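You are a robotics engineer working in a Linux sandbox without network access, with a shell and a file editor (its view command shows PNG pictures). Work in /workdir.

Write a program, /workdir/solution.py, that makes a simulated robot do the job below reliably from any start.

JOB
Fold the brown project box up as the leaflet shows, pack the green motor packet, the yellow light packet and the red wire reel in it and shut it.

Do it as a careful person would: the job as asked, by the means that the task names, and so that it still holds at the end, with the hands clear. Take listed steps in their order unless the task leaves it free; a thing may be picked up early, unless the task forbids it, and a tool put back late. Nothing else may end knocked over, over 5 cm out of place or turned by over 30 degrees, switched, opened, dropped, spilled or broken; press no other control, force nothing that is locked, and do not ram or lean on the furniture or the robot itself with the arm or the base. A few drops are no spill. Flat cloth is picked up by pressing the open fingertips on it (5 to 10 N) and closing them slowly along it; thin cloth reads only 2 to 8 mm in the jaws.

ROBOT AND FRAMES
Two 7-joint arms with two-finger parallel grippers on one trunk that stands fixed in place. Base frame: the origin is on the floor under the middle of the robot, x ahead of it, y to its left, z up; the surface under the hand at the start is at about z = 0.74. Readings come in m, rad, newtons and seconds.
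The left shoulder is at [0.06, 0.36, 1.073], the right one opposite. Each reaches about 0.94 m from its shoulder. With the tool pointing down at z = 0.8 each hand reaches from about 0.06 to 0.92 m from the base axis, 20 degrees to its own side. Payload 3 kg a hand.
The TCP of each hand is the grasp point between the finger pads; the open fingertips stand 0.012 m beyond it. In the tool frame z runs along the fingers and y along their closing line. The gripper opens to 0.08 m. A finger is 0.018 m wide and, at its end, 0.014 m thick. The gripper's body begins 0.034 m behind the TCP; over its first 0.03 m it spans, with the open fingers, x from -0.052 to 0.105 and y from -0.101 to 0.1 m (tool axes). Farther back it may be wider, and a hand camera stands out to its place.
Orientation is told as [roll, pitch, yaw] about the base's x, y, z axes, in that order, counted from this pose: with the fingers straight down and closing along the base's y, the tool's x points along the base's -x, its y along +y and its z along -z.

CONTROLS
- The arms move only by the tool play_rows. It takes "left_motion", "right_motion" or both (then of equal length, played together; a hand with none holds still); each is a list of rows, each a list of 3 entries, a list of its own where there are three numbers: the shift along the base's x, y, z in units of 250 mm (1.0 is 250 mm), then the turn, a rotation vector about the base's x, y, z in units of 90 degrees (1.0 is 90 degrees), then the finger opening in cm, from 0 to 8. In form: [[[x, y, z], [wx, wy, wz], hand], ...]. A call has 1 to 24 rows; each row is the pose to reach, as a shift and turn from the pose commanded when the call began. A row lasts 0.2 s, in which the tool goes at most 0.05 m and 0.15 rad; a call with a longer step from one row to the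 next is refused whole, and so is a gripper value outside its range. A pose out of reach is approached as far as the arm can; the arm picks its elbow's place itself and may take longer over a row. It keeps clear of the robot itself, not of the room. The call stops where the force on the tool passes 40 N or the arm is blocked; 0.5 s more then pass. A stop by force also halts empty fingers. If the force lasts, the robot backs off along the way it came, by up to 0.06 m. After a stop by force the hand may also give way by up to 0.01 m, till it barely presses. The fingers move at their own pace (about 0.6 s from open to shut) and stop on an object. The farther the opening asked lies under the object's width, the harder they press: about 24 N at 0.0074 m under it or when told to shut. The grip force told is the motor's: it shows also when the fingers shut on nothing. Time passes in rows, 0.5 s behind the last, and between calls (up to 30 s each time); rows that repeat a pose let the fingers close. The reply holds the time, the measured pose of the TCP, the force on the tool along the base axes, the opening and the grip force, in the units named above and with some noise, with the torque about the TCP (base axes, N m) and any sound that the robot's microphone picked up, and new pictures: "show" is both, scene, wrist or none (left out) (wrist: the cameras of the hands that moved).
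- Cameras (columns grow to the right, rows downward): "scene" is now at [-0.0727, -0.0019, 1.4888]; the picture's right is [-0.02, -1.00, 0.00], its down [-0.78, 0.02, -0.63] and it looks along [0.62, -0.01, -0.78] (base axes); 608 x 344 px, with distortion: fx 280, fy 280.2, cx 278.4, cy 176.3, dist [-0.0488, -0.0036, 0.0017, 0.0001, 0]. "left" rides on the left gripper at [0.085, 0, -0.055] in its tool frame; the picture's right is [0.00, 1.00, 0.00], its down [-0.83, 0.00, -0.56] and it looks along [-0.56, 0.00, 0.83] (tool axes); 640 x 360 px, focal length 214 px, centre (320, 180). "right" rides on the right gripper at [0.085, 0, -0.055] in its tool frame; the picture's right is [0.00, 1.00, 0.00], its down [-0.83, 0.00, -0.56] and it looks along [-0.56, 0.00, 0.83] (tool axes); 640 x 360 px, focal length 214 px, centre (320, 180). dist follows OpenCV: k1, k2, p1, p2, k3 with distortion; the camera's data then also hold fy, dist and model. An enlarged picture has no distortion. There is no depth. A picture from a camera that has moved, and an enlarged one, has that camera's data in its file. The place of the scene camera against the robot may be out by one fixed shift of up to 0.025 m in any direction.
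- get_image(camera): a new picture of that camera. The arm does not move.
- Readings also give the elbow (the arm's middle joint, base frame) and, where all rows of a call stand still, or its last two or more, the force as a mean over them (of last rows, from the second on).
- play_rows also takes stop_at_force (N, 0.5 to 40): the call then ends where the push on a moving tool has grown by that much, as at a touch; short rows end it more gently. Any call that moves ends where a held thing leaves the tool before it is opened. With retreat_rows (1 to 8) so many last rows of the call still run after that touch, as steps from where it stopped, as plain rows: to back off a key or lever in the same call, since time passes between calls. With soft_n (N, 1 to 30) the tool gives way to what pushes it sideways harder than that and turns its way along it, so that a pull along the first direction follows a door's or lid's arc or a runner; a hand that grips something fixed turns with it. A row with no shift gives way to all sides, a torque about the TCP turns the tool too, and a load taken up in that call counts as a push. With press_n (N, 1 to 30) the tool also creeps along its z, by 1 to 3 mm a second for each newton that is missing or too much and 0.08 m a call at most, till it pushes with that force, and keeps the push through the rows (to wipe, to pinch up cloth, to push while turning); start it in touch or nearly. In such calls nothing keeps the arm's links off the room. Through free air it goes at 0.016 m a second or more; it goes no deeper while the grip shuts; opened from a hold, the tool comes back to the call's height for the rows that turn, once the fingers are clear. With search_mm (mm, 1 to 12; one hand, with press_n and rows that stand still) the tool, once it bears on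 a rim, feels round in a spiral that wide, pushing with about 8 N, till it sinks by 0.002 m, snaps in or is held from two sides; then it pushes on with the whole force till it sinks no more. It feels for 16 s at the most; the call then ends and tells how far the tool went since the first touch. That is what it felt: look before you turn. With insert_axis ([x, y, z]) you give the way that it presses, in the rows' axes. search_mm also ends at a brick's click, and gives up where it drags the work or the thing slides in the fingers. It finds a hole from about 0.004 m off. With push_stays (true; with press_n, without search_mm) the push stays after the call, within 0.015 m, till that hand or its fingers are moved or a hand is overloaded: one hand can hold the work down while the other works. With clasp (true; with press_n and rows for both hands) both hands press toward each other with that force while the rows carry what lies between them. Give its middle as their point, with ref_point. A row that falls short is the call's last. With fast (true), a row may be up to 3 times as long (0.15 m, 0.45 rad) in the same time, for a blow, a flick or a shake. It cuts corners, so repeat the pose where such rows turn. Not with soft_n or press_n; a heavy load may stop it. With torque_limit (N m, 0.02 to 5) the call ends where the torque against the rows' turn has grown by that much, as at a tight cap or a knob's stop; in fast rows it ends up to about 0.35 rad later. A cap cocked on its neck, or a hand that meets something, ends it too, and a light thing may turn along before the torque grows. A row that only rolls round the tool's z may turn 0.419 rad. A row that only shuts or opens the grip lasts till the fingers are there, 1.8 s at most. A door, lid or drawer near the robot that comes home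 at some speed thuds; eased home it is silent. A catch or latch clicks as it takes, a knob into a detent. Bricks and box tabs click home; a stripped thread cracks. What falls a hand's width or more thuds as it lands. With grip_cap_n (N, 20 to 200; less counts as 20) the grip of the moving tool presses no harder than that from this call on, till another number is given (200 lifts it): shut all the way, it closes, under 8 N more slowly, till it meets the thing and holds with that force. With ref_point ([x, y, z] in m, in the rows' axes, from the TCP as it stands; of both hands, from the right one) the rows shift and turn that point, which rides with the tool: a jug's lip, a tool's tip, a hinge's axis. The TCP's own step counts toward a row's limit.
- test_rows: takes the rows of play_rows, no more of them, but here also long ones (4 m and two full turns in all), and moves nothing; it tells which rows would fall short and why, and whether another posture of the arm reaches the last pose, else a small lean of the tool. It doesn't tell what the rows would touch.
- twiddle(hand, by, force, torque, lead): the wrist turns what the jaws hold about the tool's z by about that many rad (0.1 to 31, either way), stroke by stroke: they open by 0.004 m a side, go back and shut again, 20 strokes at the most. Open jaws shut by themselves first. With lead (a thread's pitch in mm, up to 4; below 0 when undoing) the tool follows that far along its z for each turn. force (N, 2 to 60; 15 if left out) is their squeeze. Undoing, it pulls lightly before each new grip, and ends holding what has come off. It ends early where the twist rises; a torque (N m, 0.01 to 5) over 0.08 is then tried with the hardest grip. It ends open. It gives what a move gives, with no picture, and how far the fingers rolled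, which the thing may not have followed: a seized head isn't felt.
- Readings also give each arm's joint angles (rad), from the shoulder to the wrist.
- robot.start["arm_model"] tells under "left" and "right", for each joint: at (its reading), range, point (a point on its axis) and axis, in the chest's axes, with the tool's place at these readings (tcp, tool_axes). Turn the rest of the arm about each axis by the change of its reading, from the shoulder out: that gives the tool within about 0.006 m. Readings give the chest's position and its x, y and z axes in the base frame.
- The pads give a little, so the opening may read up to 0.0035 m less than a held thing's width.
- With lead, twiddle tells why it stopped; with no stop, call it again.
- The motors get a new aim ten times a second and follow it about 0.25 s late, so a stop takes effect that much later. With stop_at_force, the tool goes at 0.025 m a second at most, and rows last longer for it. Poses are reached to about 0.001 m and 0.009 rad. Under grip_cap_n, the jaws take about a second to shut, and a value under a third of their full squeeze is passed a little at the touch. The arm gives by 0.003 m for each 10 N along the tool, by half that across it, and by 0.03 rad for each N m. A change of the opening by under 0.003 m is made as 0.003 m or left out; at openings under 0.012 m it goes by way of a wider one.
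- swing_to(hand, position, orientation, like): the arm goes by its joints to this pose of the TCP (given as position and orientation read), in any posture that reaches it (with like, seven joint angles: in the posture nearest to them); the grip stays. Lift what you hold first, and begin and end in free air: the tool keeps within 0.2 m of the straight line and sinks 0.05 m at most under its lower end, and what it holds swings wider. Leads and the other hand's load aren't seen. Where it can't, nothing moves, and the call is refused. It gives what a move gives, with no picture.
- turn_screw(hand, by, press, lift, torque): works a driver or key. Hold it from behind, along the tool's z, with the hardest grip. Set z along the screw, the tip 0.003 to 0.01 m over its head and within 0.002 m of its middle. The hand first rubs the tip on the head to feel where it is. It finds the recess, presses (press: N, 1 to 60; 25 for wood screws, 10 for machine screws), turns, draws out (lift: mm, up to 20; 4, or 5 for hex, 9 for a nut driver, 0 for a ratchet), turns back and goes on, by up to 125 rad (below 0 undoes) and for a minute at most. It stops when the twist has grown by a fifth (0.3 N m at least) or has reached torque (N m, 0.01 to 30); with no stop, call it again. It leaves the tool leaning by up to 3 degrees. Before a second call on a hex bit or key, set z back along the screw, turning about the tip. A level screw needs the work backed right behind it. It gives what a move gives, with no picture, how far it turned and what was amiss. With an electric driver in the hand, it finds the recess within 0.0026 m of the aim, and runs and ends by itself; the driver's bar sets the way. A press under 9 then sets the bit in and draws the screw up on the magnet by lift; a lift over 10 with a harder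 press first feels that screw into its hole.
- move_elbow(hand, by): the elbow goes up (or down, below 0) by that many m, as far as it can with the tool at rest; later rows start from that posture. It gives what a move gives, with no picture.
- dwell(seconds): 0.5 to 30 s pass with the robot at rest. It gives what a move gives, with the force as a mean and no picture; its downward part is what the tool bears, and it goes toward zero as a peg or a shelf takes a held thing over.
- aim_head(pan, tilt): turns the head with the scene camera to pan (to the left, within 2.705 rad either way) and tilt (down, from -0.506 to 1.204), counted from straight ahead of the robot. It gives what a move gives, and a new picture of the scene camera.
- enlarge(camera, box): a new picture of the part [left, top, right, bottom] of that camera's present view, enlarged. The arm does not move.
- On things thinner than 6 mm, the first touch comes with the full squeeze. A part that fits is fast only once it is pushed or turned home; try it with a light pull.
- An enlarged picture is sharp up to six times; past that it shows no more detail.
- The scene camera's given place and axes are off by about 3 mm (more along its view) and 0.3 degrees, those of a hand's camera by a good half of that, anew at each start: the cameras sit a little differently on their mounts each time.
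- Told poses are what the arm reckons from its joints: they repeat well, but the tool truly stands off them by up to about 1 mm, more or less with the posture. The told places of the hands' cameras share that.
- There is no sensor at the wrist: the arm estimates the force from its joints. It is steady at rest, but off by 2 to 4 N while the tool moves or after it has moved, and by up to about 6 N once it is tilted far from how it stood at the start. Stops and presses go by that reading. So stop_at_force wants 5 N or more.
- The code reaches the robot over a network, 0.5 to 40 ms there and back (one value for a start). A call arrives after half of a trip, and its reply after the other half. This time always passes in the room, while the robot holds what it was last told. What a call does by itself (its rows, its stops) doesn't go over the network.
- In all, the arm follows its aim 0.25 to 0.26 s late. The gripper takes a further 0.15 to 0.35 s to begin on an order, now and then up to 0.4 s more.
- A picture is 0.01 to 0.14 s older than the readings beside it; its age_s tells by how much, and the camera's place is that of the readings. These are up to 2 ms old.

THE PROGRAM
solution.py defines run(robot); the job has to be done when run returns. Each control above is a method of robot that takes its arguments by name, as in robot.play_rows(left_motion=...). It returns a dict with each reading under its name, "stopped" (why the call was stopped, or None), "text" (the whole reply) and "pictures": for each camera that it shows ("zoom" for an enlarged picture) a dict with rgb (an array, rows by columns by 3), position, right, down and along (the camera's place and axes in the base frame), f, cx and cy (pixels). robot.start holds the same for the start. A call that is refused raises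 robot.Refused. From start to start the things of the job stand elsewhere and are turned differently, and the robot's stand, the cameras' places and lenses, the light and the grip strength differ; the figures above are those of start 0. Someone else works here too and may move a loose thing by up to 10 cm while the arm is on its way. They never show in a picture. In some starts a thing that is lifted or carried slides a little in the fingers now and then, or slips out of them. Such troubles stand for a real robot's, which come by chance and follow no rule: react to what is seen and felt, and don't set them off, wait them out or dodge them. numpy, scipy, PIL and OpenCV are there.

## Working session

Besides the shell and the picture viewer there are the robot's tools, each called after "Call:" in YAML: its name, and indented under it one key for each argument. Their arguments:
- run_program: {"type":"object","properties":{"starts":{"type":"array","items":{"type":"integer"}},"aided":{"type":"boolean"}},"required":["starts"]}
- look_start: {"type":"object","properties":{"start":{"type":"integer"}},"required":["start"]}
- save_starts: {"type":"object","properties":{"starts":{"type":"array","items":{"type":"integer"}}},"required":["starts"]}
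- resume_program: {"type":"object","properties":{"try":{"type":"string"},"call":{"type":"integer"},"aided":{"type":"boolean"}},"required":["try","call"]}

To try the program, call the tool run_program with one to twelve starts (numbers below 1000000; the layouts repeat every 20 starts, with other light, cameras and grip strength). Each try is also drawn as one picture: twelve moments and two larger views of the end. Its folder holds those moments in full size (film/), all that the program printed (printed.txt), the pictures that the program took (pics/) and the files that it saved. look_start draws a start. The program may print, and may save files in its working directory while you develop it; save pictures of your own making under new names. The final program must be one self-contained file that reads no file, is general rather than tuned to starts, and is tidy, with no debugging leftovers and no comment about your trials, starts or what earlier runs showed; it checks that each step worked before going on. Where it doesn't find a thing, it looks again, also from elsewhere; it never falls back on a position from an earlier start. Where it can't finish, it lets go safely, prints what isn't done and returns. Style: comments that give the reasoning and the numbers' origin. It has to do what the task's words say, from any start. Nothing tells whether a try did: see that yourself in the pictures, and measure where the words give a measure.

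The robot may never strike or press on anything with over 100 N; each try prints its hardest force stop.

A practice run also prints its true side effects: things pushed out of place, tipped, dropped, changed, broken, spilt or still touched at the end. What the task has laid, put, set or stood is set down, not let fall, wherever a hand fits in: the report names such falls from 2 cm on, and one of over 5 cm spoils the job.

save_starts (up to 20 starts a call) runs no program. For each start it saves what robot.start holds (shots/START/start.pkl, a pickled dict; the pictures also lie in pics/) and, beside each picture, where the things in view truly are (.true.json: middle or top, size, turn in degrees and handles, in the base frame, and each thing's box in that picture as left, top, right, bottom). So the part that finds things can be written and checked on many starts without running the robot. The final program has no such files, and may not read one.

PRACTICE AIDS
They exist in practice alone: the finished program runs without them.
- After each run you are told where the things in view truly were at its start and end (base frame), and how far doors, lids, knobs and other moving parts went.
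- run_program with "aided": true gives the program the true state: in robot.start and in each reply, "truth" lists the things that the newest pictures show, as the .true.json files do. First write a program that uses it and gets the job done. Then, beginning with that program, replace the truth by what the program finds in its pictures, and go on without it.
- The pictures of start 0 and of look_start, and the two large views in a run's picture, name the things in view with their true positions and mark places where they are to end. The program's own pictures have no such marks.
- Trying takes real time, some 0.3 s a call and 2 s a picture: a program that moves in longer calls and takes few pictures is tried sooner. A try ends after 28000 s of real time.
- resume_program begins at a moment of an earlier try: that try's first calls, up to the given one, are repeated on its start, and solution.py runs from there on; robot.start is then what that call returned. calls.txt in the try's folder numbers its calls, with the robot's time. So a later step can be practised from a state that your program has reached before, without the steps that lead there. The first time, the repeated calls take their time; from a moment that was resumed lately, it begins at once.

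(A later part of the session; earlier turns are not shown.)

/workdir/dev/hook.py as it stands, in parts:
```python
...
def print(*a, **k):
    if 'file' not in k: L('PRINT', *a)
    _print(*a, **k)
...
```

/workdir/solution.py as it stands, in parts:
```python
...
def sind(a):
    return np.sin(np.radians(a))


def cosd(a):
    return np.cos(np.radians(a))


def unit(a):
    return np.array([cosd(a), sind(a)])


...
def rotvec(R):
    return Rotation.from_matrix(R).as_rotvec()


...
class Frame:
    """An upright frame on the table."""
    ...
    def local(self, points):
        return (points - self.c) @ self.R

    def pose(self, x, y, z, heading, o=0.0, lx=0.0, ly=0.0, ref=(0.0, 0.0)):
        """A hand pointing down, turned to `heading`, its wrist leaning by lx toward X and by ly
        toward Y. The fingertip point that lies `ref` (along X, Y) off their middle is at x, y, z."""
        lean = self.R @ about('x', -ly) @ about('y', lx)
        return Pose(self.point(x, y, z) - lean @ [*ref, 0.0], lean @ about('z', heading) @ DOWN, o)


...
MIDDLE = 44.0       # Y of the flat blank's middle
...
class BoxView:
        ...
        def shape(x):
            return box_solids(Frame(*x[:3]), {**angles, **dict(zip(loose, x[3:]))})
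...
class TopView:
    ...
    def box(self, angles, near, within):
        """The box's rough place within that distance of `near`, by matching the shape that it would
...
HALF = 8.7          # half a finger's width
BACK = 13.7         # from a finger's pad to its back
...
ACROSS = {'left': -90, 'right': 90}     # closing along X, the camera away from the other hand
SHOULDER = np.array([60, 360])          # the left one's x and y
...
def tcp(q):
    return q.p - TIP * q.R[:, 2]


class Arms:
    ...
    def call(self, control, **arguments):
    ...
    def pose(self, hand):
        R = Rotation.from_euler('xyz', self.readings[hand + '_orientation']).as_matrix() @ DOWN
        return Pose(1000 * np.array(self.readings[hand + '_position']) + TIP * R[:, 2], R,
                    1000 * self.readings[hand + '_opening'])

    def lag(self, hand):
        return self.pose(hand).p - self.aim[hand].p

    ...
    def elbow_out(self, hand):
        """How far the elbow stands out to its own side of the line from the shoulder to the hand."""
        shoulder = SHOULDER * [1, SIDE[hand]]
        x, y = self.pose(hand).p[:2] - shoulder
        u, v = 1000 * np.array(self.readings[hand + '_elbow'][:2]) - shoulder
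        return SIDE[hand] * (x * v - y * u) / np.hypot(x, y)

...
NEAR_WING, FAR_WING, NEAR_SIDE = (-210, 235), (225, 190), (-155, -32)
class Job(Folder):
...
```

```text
truly, at the start (base frame, m): brown project box middle [0.478, 0.084, 0.741], turned 110.0 degrees; green motor packet middle [0.38, 0.276, 0.75], turned 41.0 degrees; brown project box inside top [0.476, 0.083, 0.743], turned 110.0 degrees; yellow light packet middle [0.567, 0.345, 0.749], turned -97.0 degrees; red wire reel middle [0.452, -0.148, 0.75], turned 160.0 degrees; box leaflet middle [0.781, 0.015, 0.873], turned -104.0 degrees; brown project box left front ear middle [0.59, 0.007, 0.741], turned to -0.0 degrees (shut 90.0, open 0.0); brown project box left side middle [0.515, -0.02, 0.741], turned to 0.0 degrees (shut 90.0, open 0.0); brown project box left back ear middle [0.442, -0.046, 0.741], turned to 0.0 degrees (shut 90.0, open 0.0); deck spacer middle [0.486, 0.62, 0.766], turned 90.0 degrees; brown project box right front ear middle [0.516, 0.215, 0.741], turned to -0.0 degrees (shut 90.0, open 0.0); brass thumb nut middle [0.426, 0.62, 0.754], turned 90.0 degrees; brown project box front wall middle [0.551, 0.11, 0.741], turned to -0.0 degrees (shut 90.0, open 0.0); brown project box wall top middle [0.575, 0.118, 0.741], turned to -0.0 degrees (shut 90.0, open 0.0); brown project box inner wall middle [0.598, 0.127, 0.741], turned to -0.0 degrees (shut 90.0, open 0.0); brown project box right side middle [0.44, 0.188, 0.741], turned to 0.0 degrees (shut 90.0, open 0.0)
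truly, at the end (base frame, m): brown project box middle [0.411, -0.115, 0.742], turned -1.0 degrees; green motor packet middle [0.48, -0.368, 0.75], turned -136.0 degrees; brown project box inside top [0.411, -0.114, 0.743], turned -1.0 degrees; yellow light packet middle [0.616, -0.249, 0.749], turned -135.0 degrees; red wire reel middle [0.544, -0.304, 0.75], turned 115.0 degrees; brown project box inner wall middle [0.41, -0.243, 0.742], turned to -0.1 degrees (shut 90.0, open 0.0); brown project box wall top middle [0.41, -0.219, 0.742], turned to -0.0 degrees (shut 90.0, open 0.0); brown project box right front ear middle [0.507, -0.196, 0.763], turned to -15.8 degrees (shut 90.0, open 0.0); deck spacer middle [0.486, 0.62, 0.766], turned 90.0 degrees; brass thumb nut middle [0.426, 0.62, 0.754], turned 90.0 degrees; brown project box front wall middle [0.41, -0.194, 0.742], turned to 0.1 degrees (shut 90.0, open 0.0); brown project box left front ear middle [0.314, -0.194, 0.763], turned to -12.6 degrees (shut 90.0, open 0.0); rover battery middle [0.366, 0.627, 0.755], turned -90.0 degrees; deck spacer middle [0.486, 0.67, 0.766], turned 90.0 degrees; brass thumb nut middle [0.426, 0.67, 0.754], turned 90.0 degrees; brown project box right side middle [0.5, -0.116, 0.763], turned to 89.1 degrees (shut 90.0, open 0.0)
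truly, parts that move: brown project box left front ear turns from 90 (shut) to 0 (open) degrees: -0 at the start, -30 to -0 on the way, -12.6 at the end; brown project box left side turns from 90 (shut) to 0 (open) degrees: 0 at the start, -0.1 to 148.9 on the way, 88.4 at the end; brown project box left back ear turns from 90 (shut) to 0 (open) degrees: 0 at the start, -30.6 to 1 on the way, -12.9 at the end; brown project box right front ear turns from 90 (shut) to 0 (open) degrees: -0 at the start, -37.5 to -0 on the way, -15.8 at the end; brown project box front wall turns from 90 (shut) to 0 (open) degrees: -0 at the start, -0 to 0.1 on the way, 0.1 at the end; brown project box wall top turns from 90 (shut) to 0 (open) degrees: -0 at the start, -0 to -0 on the way, -0 at the end; brown project box inner wall turns from 90 (shut) to 0 (open) degrees: -0 at the start, -0.1 to -0 on the way, -0.1 at the end; brown project box right side turns from 90 (shut) to 0 (open) degrees: 0 at the start, 0 to 150.8 on the way, 89.1 at the end
While trying to fold the near front ear: the right hand fell short of its aim.
While trying to fold the near front ear: the right hand fell short of its aim.
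While trying to fold the near front ear: the right hand fell short of its aim.
While trying to fold the near front ear: the right hand fell short of its aim.
While trying to fold the near front ear: the right hand fell short of its aim.
Not done: fold the near front ear; fold the far front ear; raise the front wall; lock the front wall; bring the box within the left arm's reach; fold the near back ear; fold the far back ear; raise the back wall; fold the near wing; fold the far wing; fold the flap; pack the green motor packet; pack the yellow light packet; pack the red wire reel; see that all is packed; shut the box.

start 3126: the program ran to its end; ended at 847 s after 454 calls; force stops 0; side effects: none; picture: runs/111_start3126/film.png
truly, at the start (base frame, m): brown project box middle [0.409, -0.048, 0.741], turned -77.0 degrees; green motor packet middle [0.38, 0.144, 0.75], turned 142.0 degrees; brown project box inside top [0.41, -0.048, 0.743], turned -77.0 degrees; yellow light packet middle [0.569, 0.176, 0.749], turned 58.0 degrees; red wire reel middle [0.586, -0.206, 0.75], turned 71.0 degrees; brown project box right back ear middle [0.509, -0.138, 0.741], turned to 0.0 degrees (shut 90.0, open 0.0); brown project box right side middle [0.433, -0.156, 0.741], turned to 0.0 degrees (shut 90.0, open 0.0); brown project box right lid wing middle [0.581, -0.111, 0.741], turned to 0.0 degrees (shut 90.0, open 0.0); brown project box left back ear middle [0.46, 0.077, 0.741], turned to 0.0 degrees (shut 90.0, open 0.0); brown project box left lid wing middle [0.536, 0.084, 0.741], turned to 0.0 degrees (shut 90.0, open 0.0); brown project box right front ear middle [0.355, -0.174, 0.741], turned to -0.0 degrees (shut 90.0, open 0.0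); brown project box left side middle [0.384, 0.06, 0.741], turned to 0.0 degrees (shut 90.0, open 0.0); brown project box back wall middle [0.485, -0.031, 0.741], turned to -0.0 degrees (shut 90.0, open 0.0); brown project box left front ear middle [0.306, 0.042, 0.741], turned to -0.0 degrees (shut 90.0, open 0.0); brown project box lid middle [0.556, -0.014, 0.741], turned to -0.0 degrees (shut 90.0, open 0.0); deck spacer middle [0.486, 0.52, 0.766], turned 90.0 degrees
truly, at the end (base frame, m): brown project box middle [0.481, -0.088, 0.741], turned 2.0 degrees; green motor packet middle [0.518, -0.099, 0.753], turned 92.0 degrees; brown project box inside top [0.481, -0.086, 0.743], turned 2.0 degrees; yellow light packet middle [0.445, -0.102, 0.752], turned 92.0 degrees; deck spacer middle [0.486, 0.52, 0.766], turned 90.0 degrees; brass thumb nut middle [0.426, 0.52, 0.754], turned 90.0 degrees; rover battery middle [0.366, 0.527, 0.755], turned -90.0 degrees; deck spacer middle [0.486, 0.57, 0.766], turned 90.0 degrees; brass thumb nut middle [0.426, 0.57, 0.754], turned 90.0 degrees; rover parts board middle [0.421, 0.595, 0.752], turned -90.0 degrees; rover battery middle [0.366, 0.595, 0.755], turned -90.0 degrees; brown project box wall top middle [0.483, -0.141, 0.785], turned to 87.7 degrees (shut 90.0, open 0.0); brown project box front wall middle [0.483, -0.144, 0.763], turned to 89.4 degrees (shut 90.0, open 0.0); rover deck middle [0.606, 0.606, 0.763], turned 0.0 degrees; brown project box inner wall middle [0.483, -0.138, 0.764], turned to 92.3 degrees (shut 90.0, open 0.0); brown project box lid flap middle [0.483, -0.133, 0.767], turned to 85.6 degrees (shut 90.0, open 0.0)
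truly, parts that move: brown project box right back ear turns from 90 (shut) to 0 (open) degrees: 0 at the start, -32.9 to 158 on the way, 89.4 at the end; brown project box right side turns from 90 (shut) to 0 (open) degrees: 0 at the start, -0.1 to 149.5 on the way, 91.5 at the end; brown project box right lid wing turns from 90 (shut) to 0 (open) degrees: 0 at the start, -0.2 to 159.2 on the way, 93.8 at the end; brown project box left back ear turns from 90 (shut) to 0 (open) degrees: 0 at the start, -27.8 to 158.7 on the way, 89.4 at the end; brown project box left lid wing turns from 90 (shut) to 0 (open) degrees: 0 at the start, 0 to 160.6 on the way, 94.4 at the end; brown project box right front ear turns from 90 (shut) to 0 (open) degrees: -0 at the start, -32.3 to 158.6 on the way, 89.6 at the end; brown project box left side turns from 90 (shut) to 0 (open) degrees: 0 at the start, -0.3 to 148.2 on the way, 90.7 at the end; brown project box back wall turns from 90 (shut) to 0 (open) degrees: -0 at the start, -0.4 to 90.6 on the way, 86.6 at the end

start 3142: the program ran to its end; ended at 864 s after 470 calls; force stops 1, the hardest at 40 N; side effects: none; picture: runs/111_start3142/film.png
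truly, at the start (base frame, m): brown project box middle [0.468, -0.052, 0.741], turned -107.0 degrees; green motor packet middle [0.326, 0.183, 0.75], turned 102.0 degrees; brown project box inside top [0.47, -0.052, 0.743], turned -107.0 degrees; yellow light packet middle [0.558, 0.132, 0.749], turned -146.0 degrees; red wire reel middle [0.569, -0.362, 0.75], turned 73.0 degrees; brown project box right lid wing middle [0.586, -0.193, 0.741], turned to 0.0 degrees (shut 90.0, open 0.0); brown project box right back ear middle [0.51, -0.18, 0.741], turned to 0.0 degrees (shut 90.0, open 0.0); brown project box left back ear middle [0.575, 0.031, 0.741], turned to 0.0 degrees (shut 90.0, open 0.0); brown project box left side middle [0.501, 0.054, 0.741], turned to 0.0 degrees (shut 90.0, open 0.0); brown project box left lid wing middle [0.645, -0.002, 0.741], turned to 0.0 degrees (shut 90.0, open 0.0); brown project box left front ear middle [0.424, 0.077, 0.741], turned to -0.0 degrees (shut 90.0, open 0.0); box leaflet middle [0.844, -0.166, 0.873], turned -88.0 degrees; brown project box right side middle [0.436, -0.158, 0.741], turned to 0.0 degrees (shut 90.0, open 0.0); brown project box lid flap middle [0.678, -0.117, 0.741], turned to 0.0 degrees (shut 90.0, open 0.0); brown project box lid middle [0.613, -0.097, 0.741], turned to -0.0 degrees (shut 90.0, open 0.0); deck spacer middle [0.486, 0.47, 0.766], turned 90.0 degrees
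truly, at the end (base frame, m): brown project box middle [0.463, -0.114, 0.741], turned 4.0 degrees; green motor packet middle [0.501, -0.124, 0.753], turned 94.0 degrees; brown project box inside top [0.463, -0.112, 0.743], turned 4.0 degrees; yellow light packet middle [0.427, -0.128, 0.752], turned 94.0 degrees; red wire reel middle [0.461, -0.081, 0.753], turned 76.0 degrees; deck spacer middle [0.486, 0.47, 0.766], turned 90.0 degrees; brass thumb nut middle [0.426, 0.47, 0.754], turned 90.0 degrees; deck spacer middle [0.486, 0.52, 0.766], turned 90.0 degrees; rover battery middle [0.366, 0.477, 0.755], turned -90.0 degrees; brass thumb nut middle [0.426, 0.52, 0.754], turned 90.0 degrees; rover parts board middle [0.421, 0.545, 0.752], turned -90.0 degrees; rover battery middle [0.366, 0.545, 0.755], turned -90.0 degrees; brown project box wall top middle [0.466, -0.167, 0.784], turned to 94.9 degrees (shut 90.0, open 0.0); rover deck middle [0.606, 0.556, 0.763], turned 0.0 degrees; brown project box front wall middle [0.466, -0.17, 0.763], turned to 89.4 degrees (shut 90.0, open 0.0); deck rest middle [0.606, 0.555, 0.748], turned -90.0 degrees
truly, parts that move: brown project box right lid wing turns from 90 (shut) to 0 (open) degrees: 0 at the start, -0.2 to 163.5 on the way, 95.4 at the end; brown project box right back ear turns from 90 (shut) to 0 (open) degrees: 0 at the start, -29.5 to 155.2 on the way, 89.3 at the end; brown project box left back ear turns from 90 (shut) to 0 (open) degrees: 0 at the start, -34.6 to 159.7 on the way, 89.4 at the end; brown project box left side turns from 90 (shut) to 0 (open) degrees: 0 at the start, -0.1 to 149.9 on the way, 91.4 at the end; brown project box left lid wing turns from 90 (shut) to 0 (open) degrees: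 0 at the start, 0 to 166.8 on the way, 95.6 at the end; brown project box left front ear turns from 90 (shut) to 0 (open) degrees: -0 at the start, -34 to 155.8 on the way, 89.6 at the end; brown project box right side turns from 90 (shut) to 0 (open) degrees: 0 at the start, 0 to 148.7 on the way, 89.8 at the end; brown project box lid flap turns from 90 (shut) to 0 (open) degrees: 0 at the start, 0 to 97.5 on the way, 86.2 at the end
While trying to raise the back wall: stopped in row 2 (right hand): the force on the tool passed its limit at 40 N (the readings are from after the stop); the commanded pose is now the measured one.

start 3165: the program ran to its end; ended at 837 s after 458 calls; force stops 0; side effects: none; picture: runs/111_start3165/film.png
truly, at the start (base frame, m): brown project box middle [0.471, -0.004, 0.741], turned 55.0 degrees; green motor packet middle [0.495, 0.273, 0.75], turned 129.0 degrees; brown project box inside top [0.469, -0.003, 0.743], turned 55.0 degrees; yellow light packet middle [0.59, 0.26, 0.749], turned 142.0 degrees; red wire reel middle [0.337, -0.161, 0.75], turned -162.0 degrees; deck spacer middle [0.486, 0.62, 0.766], turned 90.0 degrees; brown project box inner wall middle [0.575, -0.078, 0.741], turned to -0.0 degrees (shut 90.0, open 0.0); brown project box wall top middle [0.555, -0.064, 0.741], turned to -0.0 degrees (shut 90.0, open 0.0); brown project box front wall middle [0.534, -0.05, 0.741], turned to -0.0 degrees (shut 90.0, open 0.0); brass thumb nut middle [0.426, 0.62, 0.754], turned 90.0 degrees; deck spacer middle [0.486, 0.67, 0.766], turned 90.0 degrees; brown project box left front ear middle [0.472, -0.141, 0.741], turned to -0.0 degrees (shut 90.0, open 0.0); brown project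 box right front ear middle [0.6, 0.039, 0.741], turned to -0.0 degrees (shut 90.0, open 0.0); rover deck middle [0.606, 0.706, 0.763], turned 0.0 degrees; brass thumb nut middle [0.426, 0.67, 0.754], turned 90.0 degrees; rover battery middle [0.366, 0.627, 0.755], turned -90.0 degrees
truly, at the end (base frame, m): brown project box middle [0.457, -0.113, 0.741], turned 0.0 degrees; yellow light packet middle [0.421, -0.126, 0.752], turned 91.0 degrees; brown project box wall top middle [0.458, -0.167, 0.784], turned to 94.9 degrees (shut 90.0, open 0.0); deck spacer middle [0.486, 0.62, 0.766], turned 90.0 degrees; brass thumb nut middle [0.426, 0.62, 0.754], turned 90.0 degrees; brown project box front wall middle [0.458, -0.17, 0.763], turned to 89.4 degrees (shut 90.0, open 0.0); brown project box inner wall middle [0.457, -0.163, 0.763], turned to 84.1 degrees (shut 90.0, open 0.0); brown project box lid flap middle [0.457, -0.159, 0.767], turned to 86.3 degrees (shut 90.0, open 0.0); brown project box right front ear middle [0.519, -0.166, 0.762], turned to 89.6 degrees (shut 90.0, open 0.0); rover battery middle [0.366, 0.627, 0.755], turned -90.0 degrees; deck spacer middle [0.486, 0.67, 0.766], turned 90.0 degrees; brass thumb nut middle [0.426, 0.67, 0.754], turned 90.0 degrees; brown project box lid middle [0.457, -0.106, 0.784], turned to 93.1 degrees (shut 90.0, open 0.0); brown project box left lid wing middle [0.374, -0.109, 0.769], turned to 96.7 degrees (shut 90.0, open 0.0); brown project box left side middle [0.369, -0.114, 0.763], turned to 91.5 degrees (shut 90.0, open 0.0); brown project box right lid wing middle [0.54, -0.108, 0.769], turned to 96.6 degrees (shut 90.0, open 0.0)
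truly, parts that move: brown project box inner wall turns from 90 (shut) to 0 (open) degrees: -0 at the start, -0.1 to 109.4 on the way, 84.1 at the end; brown project box wall top turns from 90 (shut) to 0 (open) degrees: -0 at the start, -0.4 to 98.1 on the way, 94.9 at the end; brown project box front wall turns from 90 (shut) to 0 (open) degrees: -0 at the start, -0 to 90.8 on the way, 89.4 at the end; brown project box left front ear turns from 90 (shut) to 0 (open) degrees: -0 at the start, -35 to 156.1 on the way, 89.6 at the end; brown project box right front ear turns from 90 (shut) to 0 (open) degrees: -0 at the start, -31.7 to 159.5 on the way, 89.6 at the end; brown project box right lid wing turns from 90 (shut) to 0 (open) degrees: 0 at the start, -0.1 to 165.4 on the way, 96.6 at the end; brown project box right back ear turns from 90 (shut) to 0 (open) degrees: 0 at the start, -32.3 to 155.5 on the way, 89.4 at the end; brown project box left side turns from 90 (shut) to 0 (open) degrees: 0 at the start, -0.4 to 150.2 on the way, 91.5 at the end
```

View /workdir/runs/111_start3139/film.png

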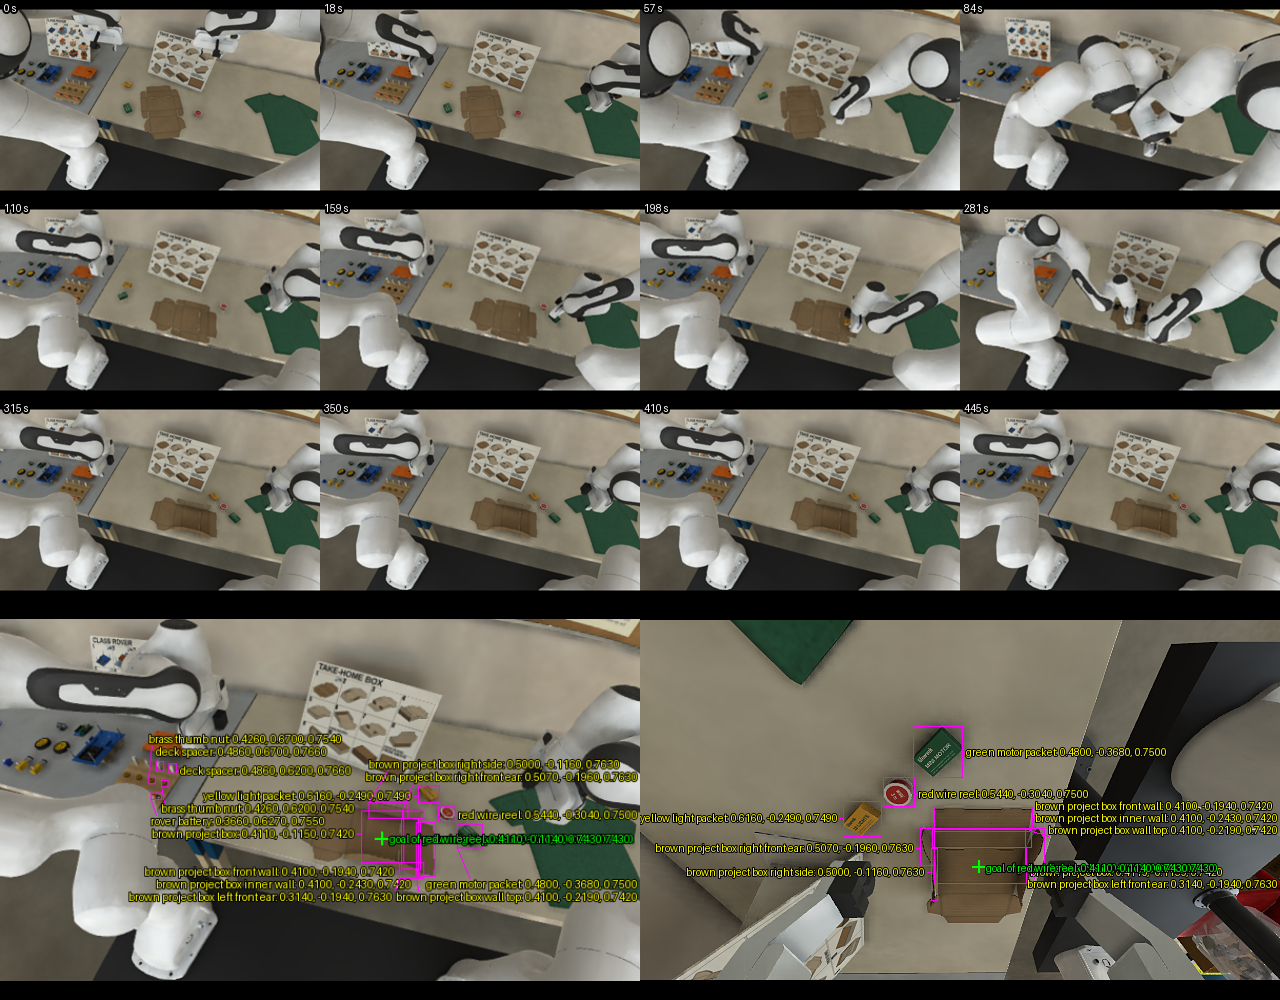

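```bash
cd /workdir && sed -n 200,312p runs/111_start3139/calls.txt | awk '{printf "%s:%s:%s  ", $1,$2,$4} END{print ""}'; cat dev/hook.py; ls dev
```

```text
200:315.6:enlarge  201:318.3:play_rows  202:318.3:enlarge  203:318.3:enlarge  204:318.4:enlarge  205:318.4:enlarge  206:318.5:enlarge  207:318.5:enlarge  208:321.0:play_rows  209:323.7:play_rows  210:324.5:swing_to  211:325.2:swing_to  212:326.1:swing_to  213:326.8:swing_to  214:329.5:play_rows  215:329.5:enlarge  216:331.9:play_rows  217:331.9:enlarge  218:334.6:play_rows  219:334.6:enlarge  220:337.8:play_rows  221:340.5:play_rows  222:343.1:play_rows  223:344.6:play_rows  224:346.0:swing_to  225:349.7:play_rows  226:349.7:get_image  227:349.8:get_image  228:349.8:get_image  229:349.8:get_image  230:350.1:enlarge  231:350.2:enlarge  232:352.8:play_rows  233:352.8:enlarge  234:352.8:enlarge  235:352.9:enlarge  236:352.9:enlarge  237:353.0:enlarge  238:353.0:enlarge  239:355.2:play_rows  240:355.2:enlarge  241:357.6:play_rows  242:357.6:enlarge  243:360.3:play_rows  244:360.3:enlarge  245:363.4:play_rows  246:366.1:play_rows  247:368.7:play_rows  248:370.3:play_rows  249:372.4:swing_to  250:376.9:play_rows  251:376.9:get_image  252:377.0:get_image  253:377.0:get_image  254:377.0:get_image  255:377.3:enlarge  256:377.4:enlarge  257:379.8:play_rows  258:379.8:enlarge  259:379.9:enlarge  260:379.9:enlarge  261:380.0:enlarge  262:380.0:enlarge  263:380.1:enlarge  264:382.2:play_rows  265:382.2:enlarge  266:384.6:play_rows  267:384.6:enlarge  268:387.3:play_rows  269:387.3:enlarge  270:390.4:play_rows  271:393.1:play_rows  272:395.7:play_rows  273:397.2:play_rows  274:398.7:swing_to  275:402.4:play_rows  276:404.5:play_rows  277:405.5:swing_to  278:406.4:swing_to  279:407.2:swing_to  280:408.3:swing_to  281:410.4:play_rows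  282:410.4:get_image  283:410.4:get_image  284:410.5:get_image  285:410.5:get_image  286:410.8:enlarge  287:410.9:enlarge  288:413.4:play_rows  289:413.4:enlarge  290:413.4:enlarge  291:413.5:enlarge  292:413.5:enlarge  293:413.6:enlarge  294:413.6:enlarge  295:416.1:play_rows  296:418.9:play_rows  297:419.8:swing_to  298:420.6:swing_to  299:421.3:swing_to  300:422.1:swing_to  301:424.8:play_rows  302:424.8:enlarge  303:427.2:play_rows  304:427.2:enlarge  305:429.9:play_rows  306:429.9:enlarge  307:433.0:play_rows  308:435.7:play_rows  309:438.2:play_rows  310:439.8:play_rows  311:441.1:swing_to  312:444.8:play_rows  


# ================= development hook (not part of the final program)
import pickle, zlib, base64, os
np.set_printoptions(precision=1, suppress=True, linewidth=250)
OURS = ['brown project box'] + [i.name for i in ITEMS]
class Dev: n = 0; truth = {}; fresh = set(); log = open('log.txt', 'w'); t = 0; job = None; frm = None
def L(*a): print('#%d t%.0f' % (Dev.n, Dev.t), *a, file=Dev.log, flush=True)
def tname(n): return 'brown project box ' + n.replace('near wing', 'left lid wing').replace('far wing', 'right lid wing').replace('near ', 'left ').replace('far ', 'right ').replace('flap', 'lid flap')
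def ab(n): return {'floor': 'FL', 'flap': 'Fp', 'lid': 'Li', 'far wing': 'fW', 'near wing': 'nW'}.get(n) or ''.join(w[0] if w in ('near', 'far') else w[0].upper() for w in n.split())
def tangles(): return {n: Dev.truth[tname(n)]['now'] for n in PANELS if tname(n) in Dev.truth}
def tbox():
    b = Dev.truth.get('brown project box')
    return b and Frame(b['centre'][0] * 1000, b['centre'][1] * 1000, b['yaw'])
def note(r):
    Dev.t = r.get('time_s', Dev.t); Dev.fresh = set()
    for t in r.get('truth') or []:
        old = Dev.truth.get(t['name'])
        if old and t['name'] in OURS and np.linalg.norm(np.subtract(t['centre'], old['centre'])) > .02 and min(np.linalg.norm(np.subtract(t['centre'], Dev.job.arms.readings[h + '_position'])) for h in SIDE) > .05 and 'inside' not in t['name']:
            L('MOVED', t['name'], old['centre'], t['centre'])
        Dev.truth[t['name']] = t; Dev.fresh.add(t['name'])
_call = Arms.call
def call(self, control, **a):
    r = _call(self, control, **a); Dev.n += 1; note(r)
    if r.get('stopped'): L('STOP', r['stopped'][:110], hands())
    for l in r['text'].split('\n'):
        if l.startswith('heard'): L(l[:100])
    if control == 'play_rows':
        for l in r['text'].split('\n'):
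            if not re.match(r'(left_|right_|chest|head|time_s|heard|stopped|truth|(left|right) joints allow|played|nothing|stops so far)', l) and l.strip(): L('TEXT', l[:300])
    if VERBOSE and control in ('play_rows', 'dwell'): L('   ', hands(), angs(), joints(self) if VERBOSE > 1 else '')
    return r
Arms.call = call
_play = Arms.play
def joints(self): return ' '.join('%s[%s] e%s' % (h[0], I(np.degrees(self.readings[h + '_joint angles'])), I(1000 * np.array(self.readings[h + '_elbow']))) for h in SIDE)
def play(self, ways, **k):
    try: return _play(self, ways, **k)
    except Upset as u:
        if 'short' in str(u):
            L('SHORT', hands(), 'lag', [I(self.lag(h)) for h in ways], joints(self))
            try: L('TEST', self.robot.test_rows(**{h + '_motion': [[[0, 0, 0], [0, 0, 0], self.aim[h].o / 10]] for h in ways})['text'][:400]); Dev.n += 1
            except Exception as e: L('TEST', e)
        raise
Arms.play = play
I = lambda v: ','.join('%d' % round(x) for x in v)
def hands():
    j = Dev.job; F = tbox() or j.box
    return ' '.join('%s %s o%.0f F%s' % (h[0], I(F.local(j.arms.pose(h).p)), j.arms.pose(h).o, I(np.array(j.arms.readings[h + '_contact_force']) @ F.R)) for h in SIDE)
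def angs(): return ' '.join('%s%.0f' % (ab(n), a) for n, a in tangles().items() if abs(a) > 1.5 and not (n in Dev.job.locked and abs(a - 90) < 3.5))
def err():
    j = Dev.job; T = tbox()
    return 'box %s y%.1f' % (I(j.box.c[:2]), j.box.yaw) + (' e%s %.1f' % (T.local(j.box.c)[:2], wrap(j.box.yaw - T.yaw)) + (' TILT%g' % Dev.truth['brown project box']['tilt'] if Dev.truth['brown project box']['tilt'] else '') if T else '')
_place = BoxView.place
def place(self, frame, angles, loose, reaches):
    r = _place(self, frame, angles, loose, reaches); Dev.share = r[1]; Dev.mis = self.misfit(r[0], angles, 4); return r
BoxView.place = place
_look = Bench.look
def look(self, *creases):
    self.follow(); before = dict(box=(*self.box.c[:2], self.box.yaw), angles=dict(self.angles), loose=self.loose(), creases=creases, fix=self.fix['scene'], hue=self.white, held=bool(self.held))
    try: _look(self, *creases)
    finally:
        T = tangles(); B = tbox()
        pickle.dump(dict(before, truth=T, tbox=B and (*B.c[:2], B.yaw)), open('look_%03d.pkl' % Dev.n, 'wb'))
        L('look', err(), 'sh%.2f mis%.0f' % (Dev.share, Dev.mis), ' '.join('%s=%.0f/%s' % (ab(n), self.angles.get(n, 0), '%.0f' % T[n] if n in T else '?') for n in creases), '|', angs() if creases else '')
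Bench.look = look
_align = align
def align(views, *a, **k):
    x, s = _align(views, *a, **k)
    if len(views) > 3: L('calib', (100 * s).round(), x[3:6], x[6:9] * 1000, x[9:12], x[15:18])
    return x, s
_find = find_item
def find_item(view, item, near, within, floor=0.0):
    f = _find(view, item, near, within, floor); t = Dev.truth.get(item.name)
    L('find', item.name.split()[0], 'f%.0f' % view.picture['f'], f and '%s y%.0f h%d' % (I(f.frame.c[:2]), f.frame.yaw, f.size[2]), t and f and 'e%s %.0f' % (f.frame.c[:2] - np.array(t['centre'][:2]) * 1000, wrap(2 * (f.frame.yaw - t['yaw'])) / 2), t and 'z%.0f t%g' % (t['centre'][2] * 1000 - 740, t['tilt']))
    return f
Job.find_item = staticmethod(find_item)
_edge = Folder.press_edge
def press_edge(self, *a):
    f = _edge(self, *a); L('edge felt %.1f' % f, hands()); return f
Folder.press_edge = press_edge
_print = print
def print(*a, **k):
    if 'file' not in k: L('PRINT', *a)
    _print(*a, **k)
_drift = drift
def drift(*a):
    d = _drift(*a); j = Dev.job; t = Dev.truth.get(j.load[1].name); L('drift %.1f' % d, t and 'hang %.1f' % (j.arms.pose(j.load[0]).p[2] - 1000 * t['foot_top_z'][0])); return d
def freeze(j):
    fr = lambda F: F and (*F.c[:2], F.yaw)
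    return dict(n=Dev.n, t=Dev.t, fix=j.fix, hue=j.white, box=fr(j.box), angles=j.angles, locked=j.locked, work=fr(j.work), edge=j.edge, room=None if j.room is None else np.clip(j.room, -100, 100).astype('i1'),
                found={i.name: (fr(f.frame), f.size) for i, f in j.found.items() if f}, held=j.held and (*j.held[:2], tuple(j.held[2]), fr(j.held[3])), aim={h: tuple(q) for h, q in j.arms.aim.items()}, clicks=j.arms.clicks,
                scene=j.scene and {k: v for k, v in j.scene.picture.items() if k != 'rgb'}, truth=Dev.truth)
def thaw(j, s):
    Dev.n = s['n']; Dev.truth = s['truth']; j.fix = s['fix']; j.white = s["hue"] if isinstance(s["hue"], dict) else {c: np.array(s["hue"], float) for c in j.fix}; j.box = Frame(*s['box']); j.angles = s['angles']; j.locked = s['locked']; j.work = Frame(*s['work']); j.edge = s['edge']; j.room = s['room'].astype(float)
    j.found = {i: Found(Frame(*s['found'][i.name][0]), s['found'][i.name][1]) for i in ITEMS if i.name in s['found']}
    j.held = s['held'] and (*s['held'][:2], Pose(*s['held'][2]), Frame(*s['held'][3])); j.arms.aim = {h: Pose(*q) for h, q in s['aim'].items()}; j.arms.clicks = s['clicks']
    j.scene = View(dict(s['scene'], rgb=np.full((344, 608, 3), 99, "u1")), j.fix["scene"], np.zeros(2)); j.top = TopView(j.scene)
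_attempt = Bench.attempt
def attempt(self, what, *a, **k):
    if Dev.job is None:
        Dev.job = self; note(self.arms.readings)
        if STATES and self.arms.readings['time_s'] > 0:
            ss = [(pickle.loads(zlib.decompress(base64.b64decode(s))), w) for s, w in STATES]
            s, Dev.frm = min(ss, key=lambda sw: sum(np.linalg.norm(sw[0]['aim'][h][0] - self.arms.pose(h).p) for h in SIDE) + abs(sw[0].get('t', Dev.t) - Dev.t))
            thaw(self, s)
    if Dev.frm and Dev.frm not in what: return
    Dev.frm = None
    open('state_%03d_%s.b64' % (Dev.n, what.replace(' ', '_')), 'wb').write(base64.b64encode(zlib.compress(pickle.dumps(freeze(self)))))
    if UNTIL and UNTIL in what: L('END', err(), angs()); raise StopIteration
    L('==', what, joints(self.arms) if VERBOSE else ''); _attempt(self, what, *a, **k)
    if 'things' in what: L('work', I(self.work.c[:2]), 'edge', self.edge, err())
Bench.attempt = attempt
_run = run
def run(robot):
    try: _run(robot)
    except StopIteration: return
    Dev.job.box_view(Dev.job.box, 60); B = tbox()
    L('FINAL', err(), angs(), B and [(I(B.local(np.array(t['centre']) * 1000)), t['tilt']) for t in [Dev.truth.get(i.name) for i in ITEMS] if t])
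build
c1.py
c10.py
c11.py
c2.py
c3.py
c4.py
c5.py
c6.py
c7.py
c8.py
c9.py
core.py
dry.py
dry2.py
dry3.py
dry4.py
e1.py
e2.py
e3.py
e4.py
e5.py
e6.py
e7.py
e8.py
ed.py
ends.py
ends_110.png
h1.py
hook.py
jr.py
lg
lib0.py
lib1.py
lk.py
lz
m2
mk
mkstate.py
mont.py
park_check.py
q1.py
q2.py
q3.py
q4.py
q5.py
q6.py
q7.py
q8.py
q9.py
r1.py
r2.py
rect.py
s1.py
s2.py
s3.py
shut59.py
solution_final_109.py
src_070
src_076
src_077
src_080
src_084
src_087
src_093
src_095
src_096
src_109
src_table_order
steps.py
t1.py
t2.py
t3.py
v0.py
v1.py
v2.py
v3.py
v4.py
v5.py
v6.py
v7.py
x1.py
x10.py
x11.py
x2.py
x3.py
x4.py
x5.py
x6.py
x7.py
x8.py
x9.py
```

```bash
cd /workdir && cat src/?_*.py > solution.py && cat >> solution.py <<'EOF'

def run(robot):
    np.set_printoptions(precision=1, suppress=True, linewidth=200)
    job = Job(robot); job.box = Frame(411, -115, -1); self = job; hand='right'; end=-1; wall=-1
    A = job.arms
    def st(tag):
        print(tag, 'p', A.pose(hand).p, 'o %.0f'%A.pose(hand).o, 'loc', job.box.local(A.pose(hand).p), 'lag', A.lag(hand), 'J', np.degrees(A.readings['right_joint angles']).round(), 'elb', 1000*np.array(A.readings['right_elbow']), 'out %.0f'%A.elbow_out(hand))
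    def push(a, radius, o=20, off=0):
        clear = 1.5 + off + BACK / 2 * abs(cosd(a)) + HALF * abs(sind(a))
        x, y = [91, 53] + radius * unit(a + 90) + clear * unit(a)
        return self.box.pose(end * (x - BACK / 2 - o / 2), wall * y, 7, ACROSS[hand], o)
    st('start')
    way=[push(*row) for row in ((0, 42, 50, 12), (0, 42, 50), (15, 45, 44), (30, 46, 36), (45, 44.5, 28), (60, 41), (78, 36.5), (90, 33.5),(102, 30.5), (114, 33), (128, 38), (100, 38))]
    m=[[list((tcp(q) - tcp(A.aim[hand])) / 250), list(rotvec(q.R @ A.aim[hand].R.T) / (np.pi / 2)), q.o/10] for q in way]
    print(robot.test_rows(right_motion=m)['text'][:900])
    r=A.call('play_rows', right_motion=m)
    print('\n'.join(l for l in r['text'].split('\n') if not l.startswith(('left','chest','head')))[:1500])
    st('after')
EOF
```

```text
(no output)
```

Call:
resume_program:
  try: "111_start3139"
  call: 220
  aided: false

```text
start 3139: the program crashed; ended at 338 s after 2 calls; force stops 0; side effects: hk box lid is still touched; picture: runs/112_start3139/film.png
truly, at the start (base frame, m): brown project box middle [0.478, 0.084, 0.741], turned 110.0 degrees; green motor packet middle [0.38, 0.276, 0.75], turned 41.0 degrees; brown project box inside top [0.476, 0.083, 0.743], turned 110.0 degrees; yellow light packet middle [0.567, 0.345, 0.749], turned -97.0 degrees; red wire reel middle [0.452, -0.148, 0.75], turned 160.0 degrees; box leaflet middle [0.781, 0.015, 0.873], turned -104.0 degrees; brown project box left front ear middle [0.59, 0.007, 0.741], turned to -0.0 degrees (shut 90.0, open 0.0); brown project box left side middle [0.515, -0.02, 0.741], turned to 0.0 degrees (shut 90.0, open 0.0); brown project box left back ear middle [0.442, -0.046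, 0.741], turned to 0.0 degrees (shut 90.0, open 0.0); deck spacer middle [0.486, 0.62, 0.766], turned 90.0 degrees; brown project box right front ear middle [0.516, 0.215, 0.741], turned to -0.0 degrees (shut 90.0, open 0.0); brass thumb nut middle [0.426, 0.62, 0.754], turned 90.0 degrees; brown project box front wall middle [0.551, 0.11, 0.741], turned to -0.0 degrees (shut 90.0, open 0.0); brown project box wall top middle [0.575, 0.118, 0.741], turned to -0.0 degrees (shut 90.0, open 0.0); brown project box inner wall middle [0.598, 0.127, 0.741], turned to -0.0 degrees (shut 90.0, open 0.0); brown project box right side middle [0.44, 0.188, 0.741], turned to 0.0 degrees (shut 90.0, open 0.0)
truly, at the end (base frame, m): brown project box middle [0.411, -0.114, 0.742], turned 0.0 degrees; green motor packet middle [0.48, -0.368, 0.75], turned -136.0 degrees; brown project box inside top [0.411, -0.113, 0.743], turned 0.0 degrees; yellow light packet middle [0.616, -0.249, 0.749], turned -135.0 degrees; brown project box back wall middle [0.411, -0.036, 0.741], turned to -0.1 degrees (shut 90.0, open 0.0); brown project box lid middle [0.412, 0.037, 0.741], turned to 0.2 degrees (shut 90.0, open 0.0); brown project box left front ear middle [0.315, -0.193, 0.763], turned to -12.6 degrees (shut 90.0, open 0.0); brown project box left back ear middle [0.316, -0.037, 0.763], turned to -12.9 degrees (shut 90.0, open 0.0); brown project box right back ear middle [0.507, -0.038, 0.763], turned to -16.1 degrees (shut 90.0, open 0.0); brown project box left side middle [0.321, -0.114, 0.763], turned to 88.4 degrees (shut 90.0, open 0.0); brown project box left lid wing middle [0.312, 0.04, 0.742], turned to 0.4 degrees (shut 90.0, open 0.0); brown project box lid flap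 middle [0.412, 0.105, 0.742], turned to 0.0 degrees (shut 90.0, open 0.0); brown project box wall top middle [0.41, -0.218, 0.742], turned to -0.0 degrees (shut 90.0, open 0.0); brown project box front wall middle [0.41, -0.193, 0.742], turned to 0.0 degrees (shut 90.0, open 0.0); brown project box inner wall middle [0.41, -0.242, 0.742], turned to -0.1 degrees (shut 90.0, open 0.0); brown project box right side middle [0.5, -0.115, 0.763], turned to 89.2 degrees (shut 90.0, open 0.0)
truly, parts that move: brown project box left front ear turns from 90 (shut) to 0 (open) degrees: -0 at the start, -30 to -0 on the way, -12.6 at the end; brown project box left side turns from 90 (shut) to 0 (open) degrees: 0 at the start, -0.1 to 148.9 on the way, 88.4 at the end; brown project box left back ear turns from 90 (shut) to 0 (open) degrees: 0 at the start, -30.6 to 1 on the way, -12.9 at the end; brown project box right front ear turns from 90 (shut) to 0 (open) degrees: -0 at the start, -37.5 to -0 on the way, -15.8 at the end; brown project box front wall turns from 90 (shut) to 0 (open) degrees: -0 at the start, -0 to 0.1 on the way, 0 at the end; brown project box wall top turns from 90 (shut) to 0 (open) degrees: -0 at the start, -0 to -0 on the way, -0 at the end; brown project box inner wall turns from 90 (shut) to 0 (open) degrees: -0 at the start, -0.1 to -0 on the way, -0.1 at the end; brown project box right side turns from 90 (shut) to 0 (open) degrees: 0 at the start, 0 to 150.8 on the way, 89.2 at the end
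start p [ 311.6 -210.2  798. ] o 50 loc [-97.7 -96.9  58. ] lag [0. 0. 0.] J [-62.   3.  85. 173. -25.   7. -42.] elb [ 144.1 -343.1 1388. ] out 28
right hand would fall short: row 1 (row 1: joint 4 at its end (1 is at the shoulder); short by 0.052 m and 0.0 rad; another posture of the arm reaches the last pose)
Traceback (most recent call last):
  File "solution.py", line 564, in call
    reply = getattr(self.robot, control)(**arguments)
Refused: row 1 steps farther than a row can; nothing moved

During handling of the above exception, another exception occurred:

Traceback (most recent call last):
  File "solution.py", line 1635, in run
    r=A.call('play_rows', right_motion=m)
  File "solution.py", line 566, in call
    raise Upset(f'{control} was refused: {refusal}')
<run_path>.Upset: play_rows was refused: row 1 steps farther than a row can; nothing moved
```

```bash
cd /workdir && cp dev/solution_final_109.py solution.py && cat > dev/wp.py <<'EOF'
import glob, pickle, zlib, base64, sys
exec(''.join(open(f).read() for f in sorted(glob.glob('/workdir/dev/src_109/?_*.py'))))
x, y = np.meshgrid(np.arange(120, 1100, 4.), np.arange(-700, 700, 4.), indexing='ij'); XY=np.dstack([x,y])
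def cell(p): return np.clip(np.round((p-XY[0,0])/4).astype(int),0,np.array(XY.shape[:2])-1)
lines = np.vstack([[0, MIDDLE] + 245 * unit(np.linspace(-40, 50, 12)).T] + [np.linspace((-60, y), (110, y), 12) for y in (-270, 330)])
def draw(places):
    x,y=(places+NEAR_WING-SHOULDER).T
    return np.maximum(y+np.sqrt(np.maximum(305**2-x*x,0)),0)
rows=[]
for d in sorted(glob.glob('/workdir/runs/10[79]_*')):
    f=glob.glob(d+'/state_*clear*')
    if not f: continue
    s=pickle.loads(zlib.decompress(base64.b64decode(open(f[0]).read())))
    R=s['room'].astype(float); edge=s['edge']
    places=XY[(XY[...,0]>edge+120)&(abs(XY[...,1]+50)<100)]
    rm=lambda p: R[tuple(np.moveaxis(cell(p[:,None]+lines),-1,0))].min(1)
    dist=lambda p,w,side: np.linalg.norm(p+w-SHOULDER*[1,side],axis=1)
    by=draw(places); dr=places-by[:,None]*[0,1]
    room=rm(places); room2=np.minimum(room,rm(dr))
    nw,fw,ns,ne=dist(places,NEAR_WING,1),dist(places,FAR_WING,1),dist(places,NEAR_SIDE,-1),dist(places,(-98,-95),-1)
    ease=np.linalg.norm((places-[525,-50])*[.2,.1],axis=1)
    old=[3,3,2,6,1]@np.maximum([300-nw,fw-735,320-ns,8-room,25-room],0)+ease
    new=[2,3,2,6,6,1]@np.maximum([300-nw,dist(dr,FAR_WING,1)-735,320-ns,330-ne,8-room2,25-room2],0)+ease
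    new2=[3,3,2,6,6,1]@np.maximum([300-nw,fw-735,320-ns,330-ne,8-room2,25-room2],0)+ease
    t=lambda k:'%4d,%4d nw%3d ns%3d ne%3d rm%3d/%3d by%3d'%(*places[k],nw[k],ns[k],ne[k],room[k],room2[k],by[k])
    n=int(d.split('start')[1])
    rows.append((n%20,n,t(old.argmin()),t(new2.argmin()) if new2.argmin()!=old.argmin() else 'same'))
for r in sorted(rows): print('%2d %d | %s | %s'%r)
EOF
python3 dev/wp.py
```

```text
 0 2100 |  524, -52 nw309 ns414 ne423 rm 80/ 80 by  0 | same
 1 2101 |  524, -52 nw309 ns414 ne423 rm100/100 by  0 | same
 2 2102 |  480, -92 nw301 ns354 ne365 rm 28/ 28 by  4 | same
 3 2103 |  520, -60 nw311 ns406 ne416 rm 28/ 28 by  0 | same
 4 2104 |  552,   8 nw305 ns475 ne479 rm 80/ 80 by  0 | same
 5 2105 |  460,-120 nw310 ns321 ne335 rm 25/ 25 by  0 | same
 6 2106 |  484, -88 nw301 ns360 ne370 rm 26/ 25 by  4 | same
 7 2007 |  516, -52 nw303 ns408 ne416 rm 28/ 28 by  3 | same
 8 2108 |  524, -52 nw309 ns414 ne423 rm 28/ 28 by  0 | same
 9 2109 |  524, -52 nw309 ns414 ne423 rm 32/ 32 by  0 | same
10 2110 |  452,-124 nw308 ns312 ne326 rm  8/  8 by  0 |  448,-104 nw290 ns323 ne331 rm  8/  8 by 18
10 2130 |  456,-112 nw301 ns323 ne334 rm  8/  8 by  4 | same
11 2111 |  500, -68 nw300 ns385 ne394 rm 28/ 28 by  7 | same
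12 2112 |  468,-104 nw302 ns337 ne349 rm 28/ 28 by  2 | same
13 2113 |  524, -52 nw309 ns414 ne423 rm 68/ 68 by  0 | same
14 2014 |  524, -52 nw309 ns414 ne423 rm 68/ 68 by  0 | same
15 2115 |  480,-112 nw316 ns341 ne356 rm 25/ 25 by  0 | same
16 2016 |  488, -84 nw302 ns366 ne376 rm 28/ 28 by  4 | same
17 2117 |  524, -52 nw309 ns414 ne423 rm 68/ 68 by  0 | same
18 2118 |  524, -60 nw314 ns409 ne419 rm 28/ 28 by  0 | same
19 2119 |  412, -96 nw262 ns304 ne305 rm  8/ -8 by 48 |  436, -88 nw270 ns326 ne329 rm-17/-25 by 42
19 2119 |  412, -96 nw262 ns304 ne305 rm  8/ -8 by 48 |  436, -88 nw270 ns326 ne329 rm-17/-25 by 42
19 2139 |  408,-112 nw274 ns289 ne293 rm  8/ -4 by 34 |  408, -52 nw224 ns336 ne328 rm 20/ -4 by 94
19 2159 |  412, -96 nw262 ns304 ne305 rm  8/ -8 by 48 |  408, -52 nw224 ns336 ne328 rm 20/ -4 by 94
```

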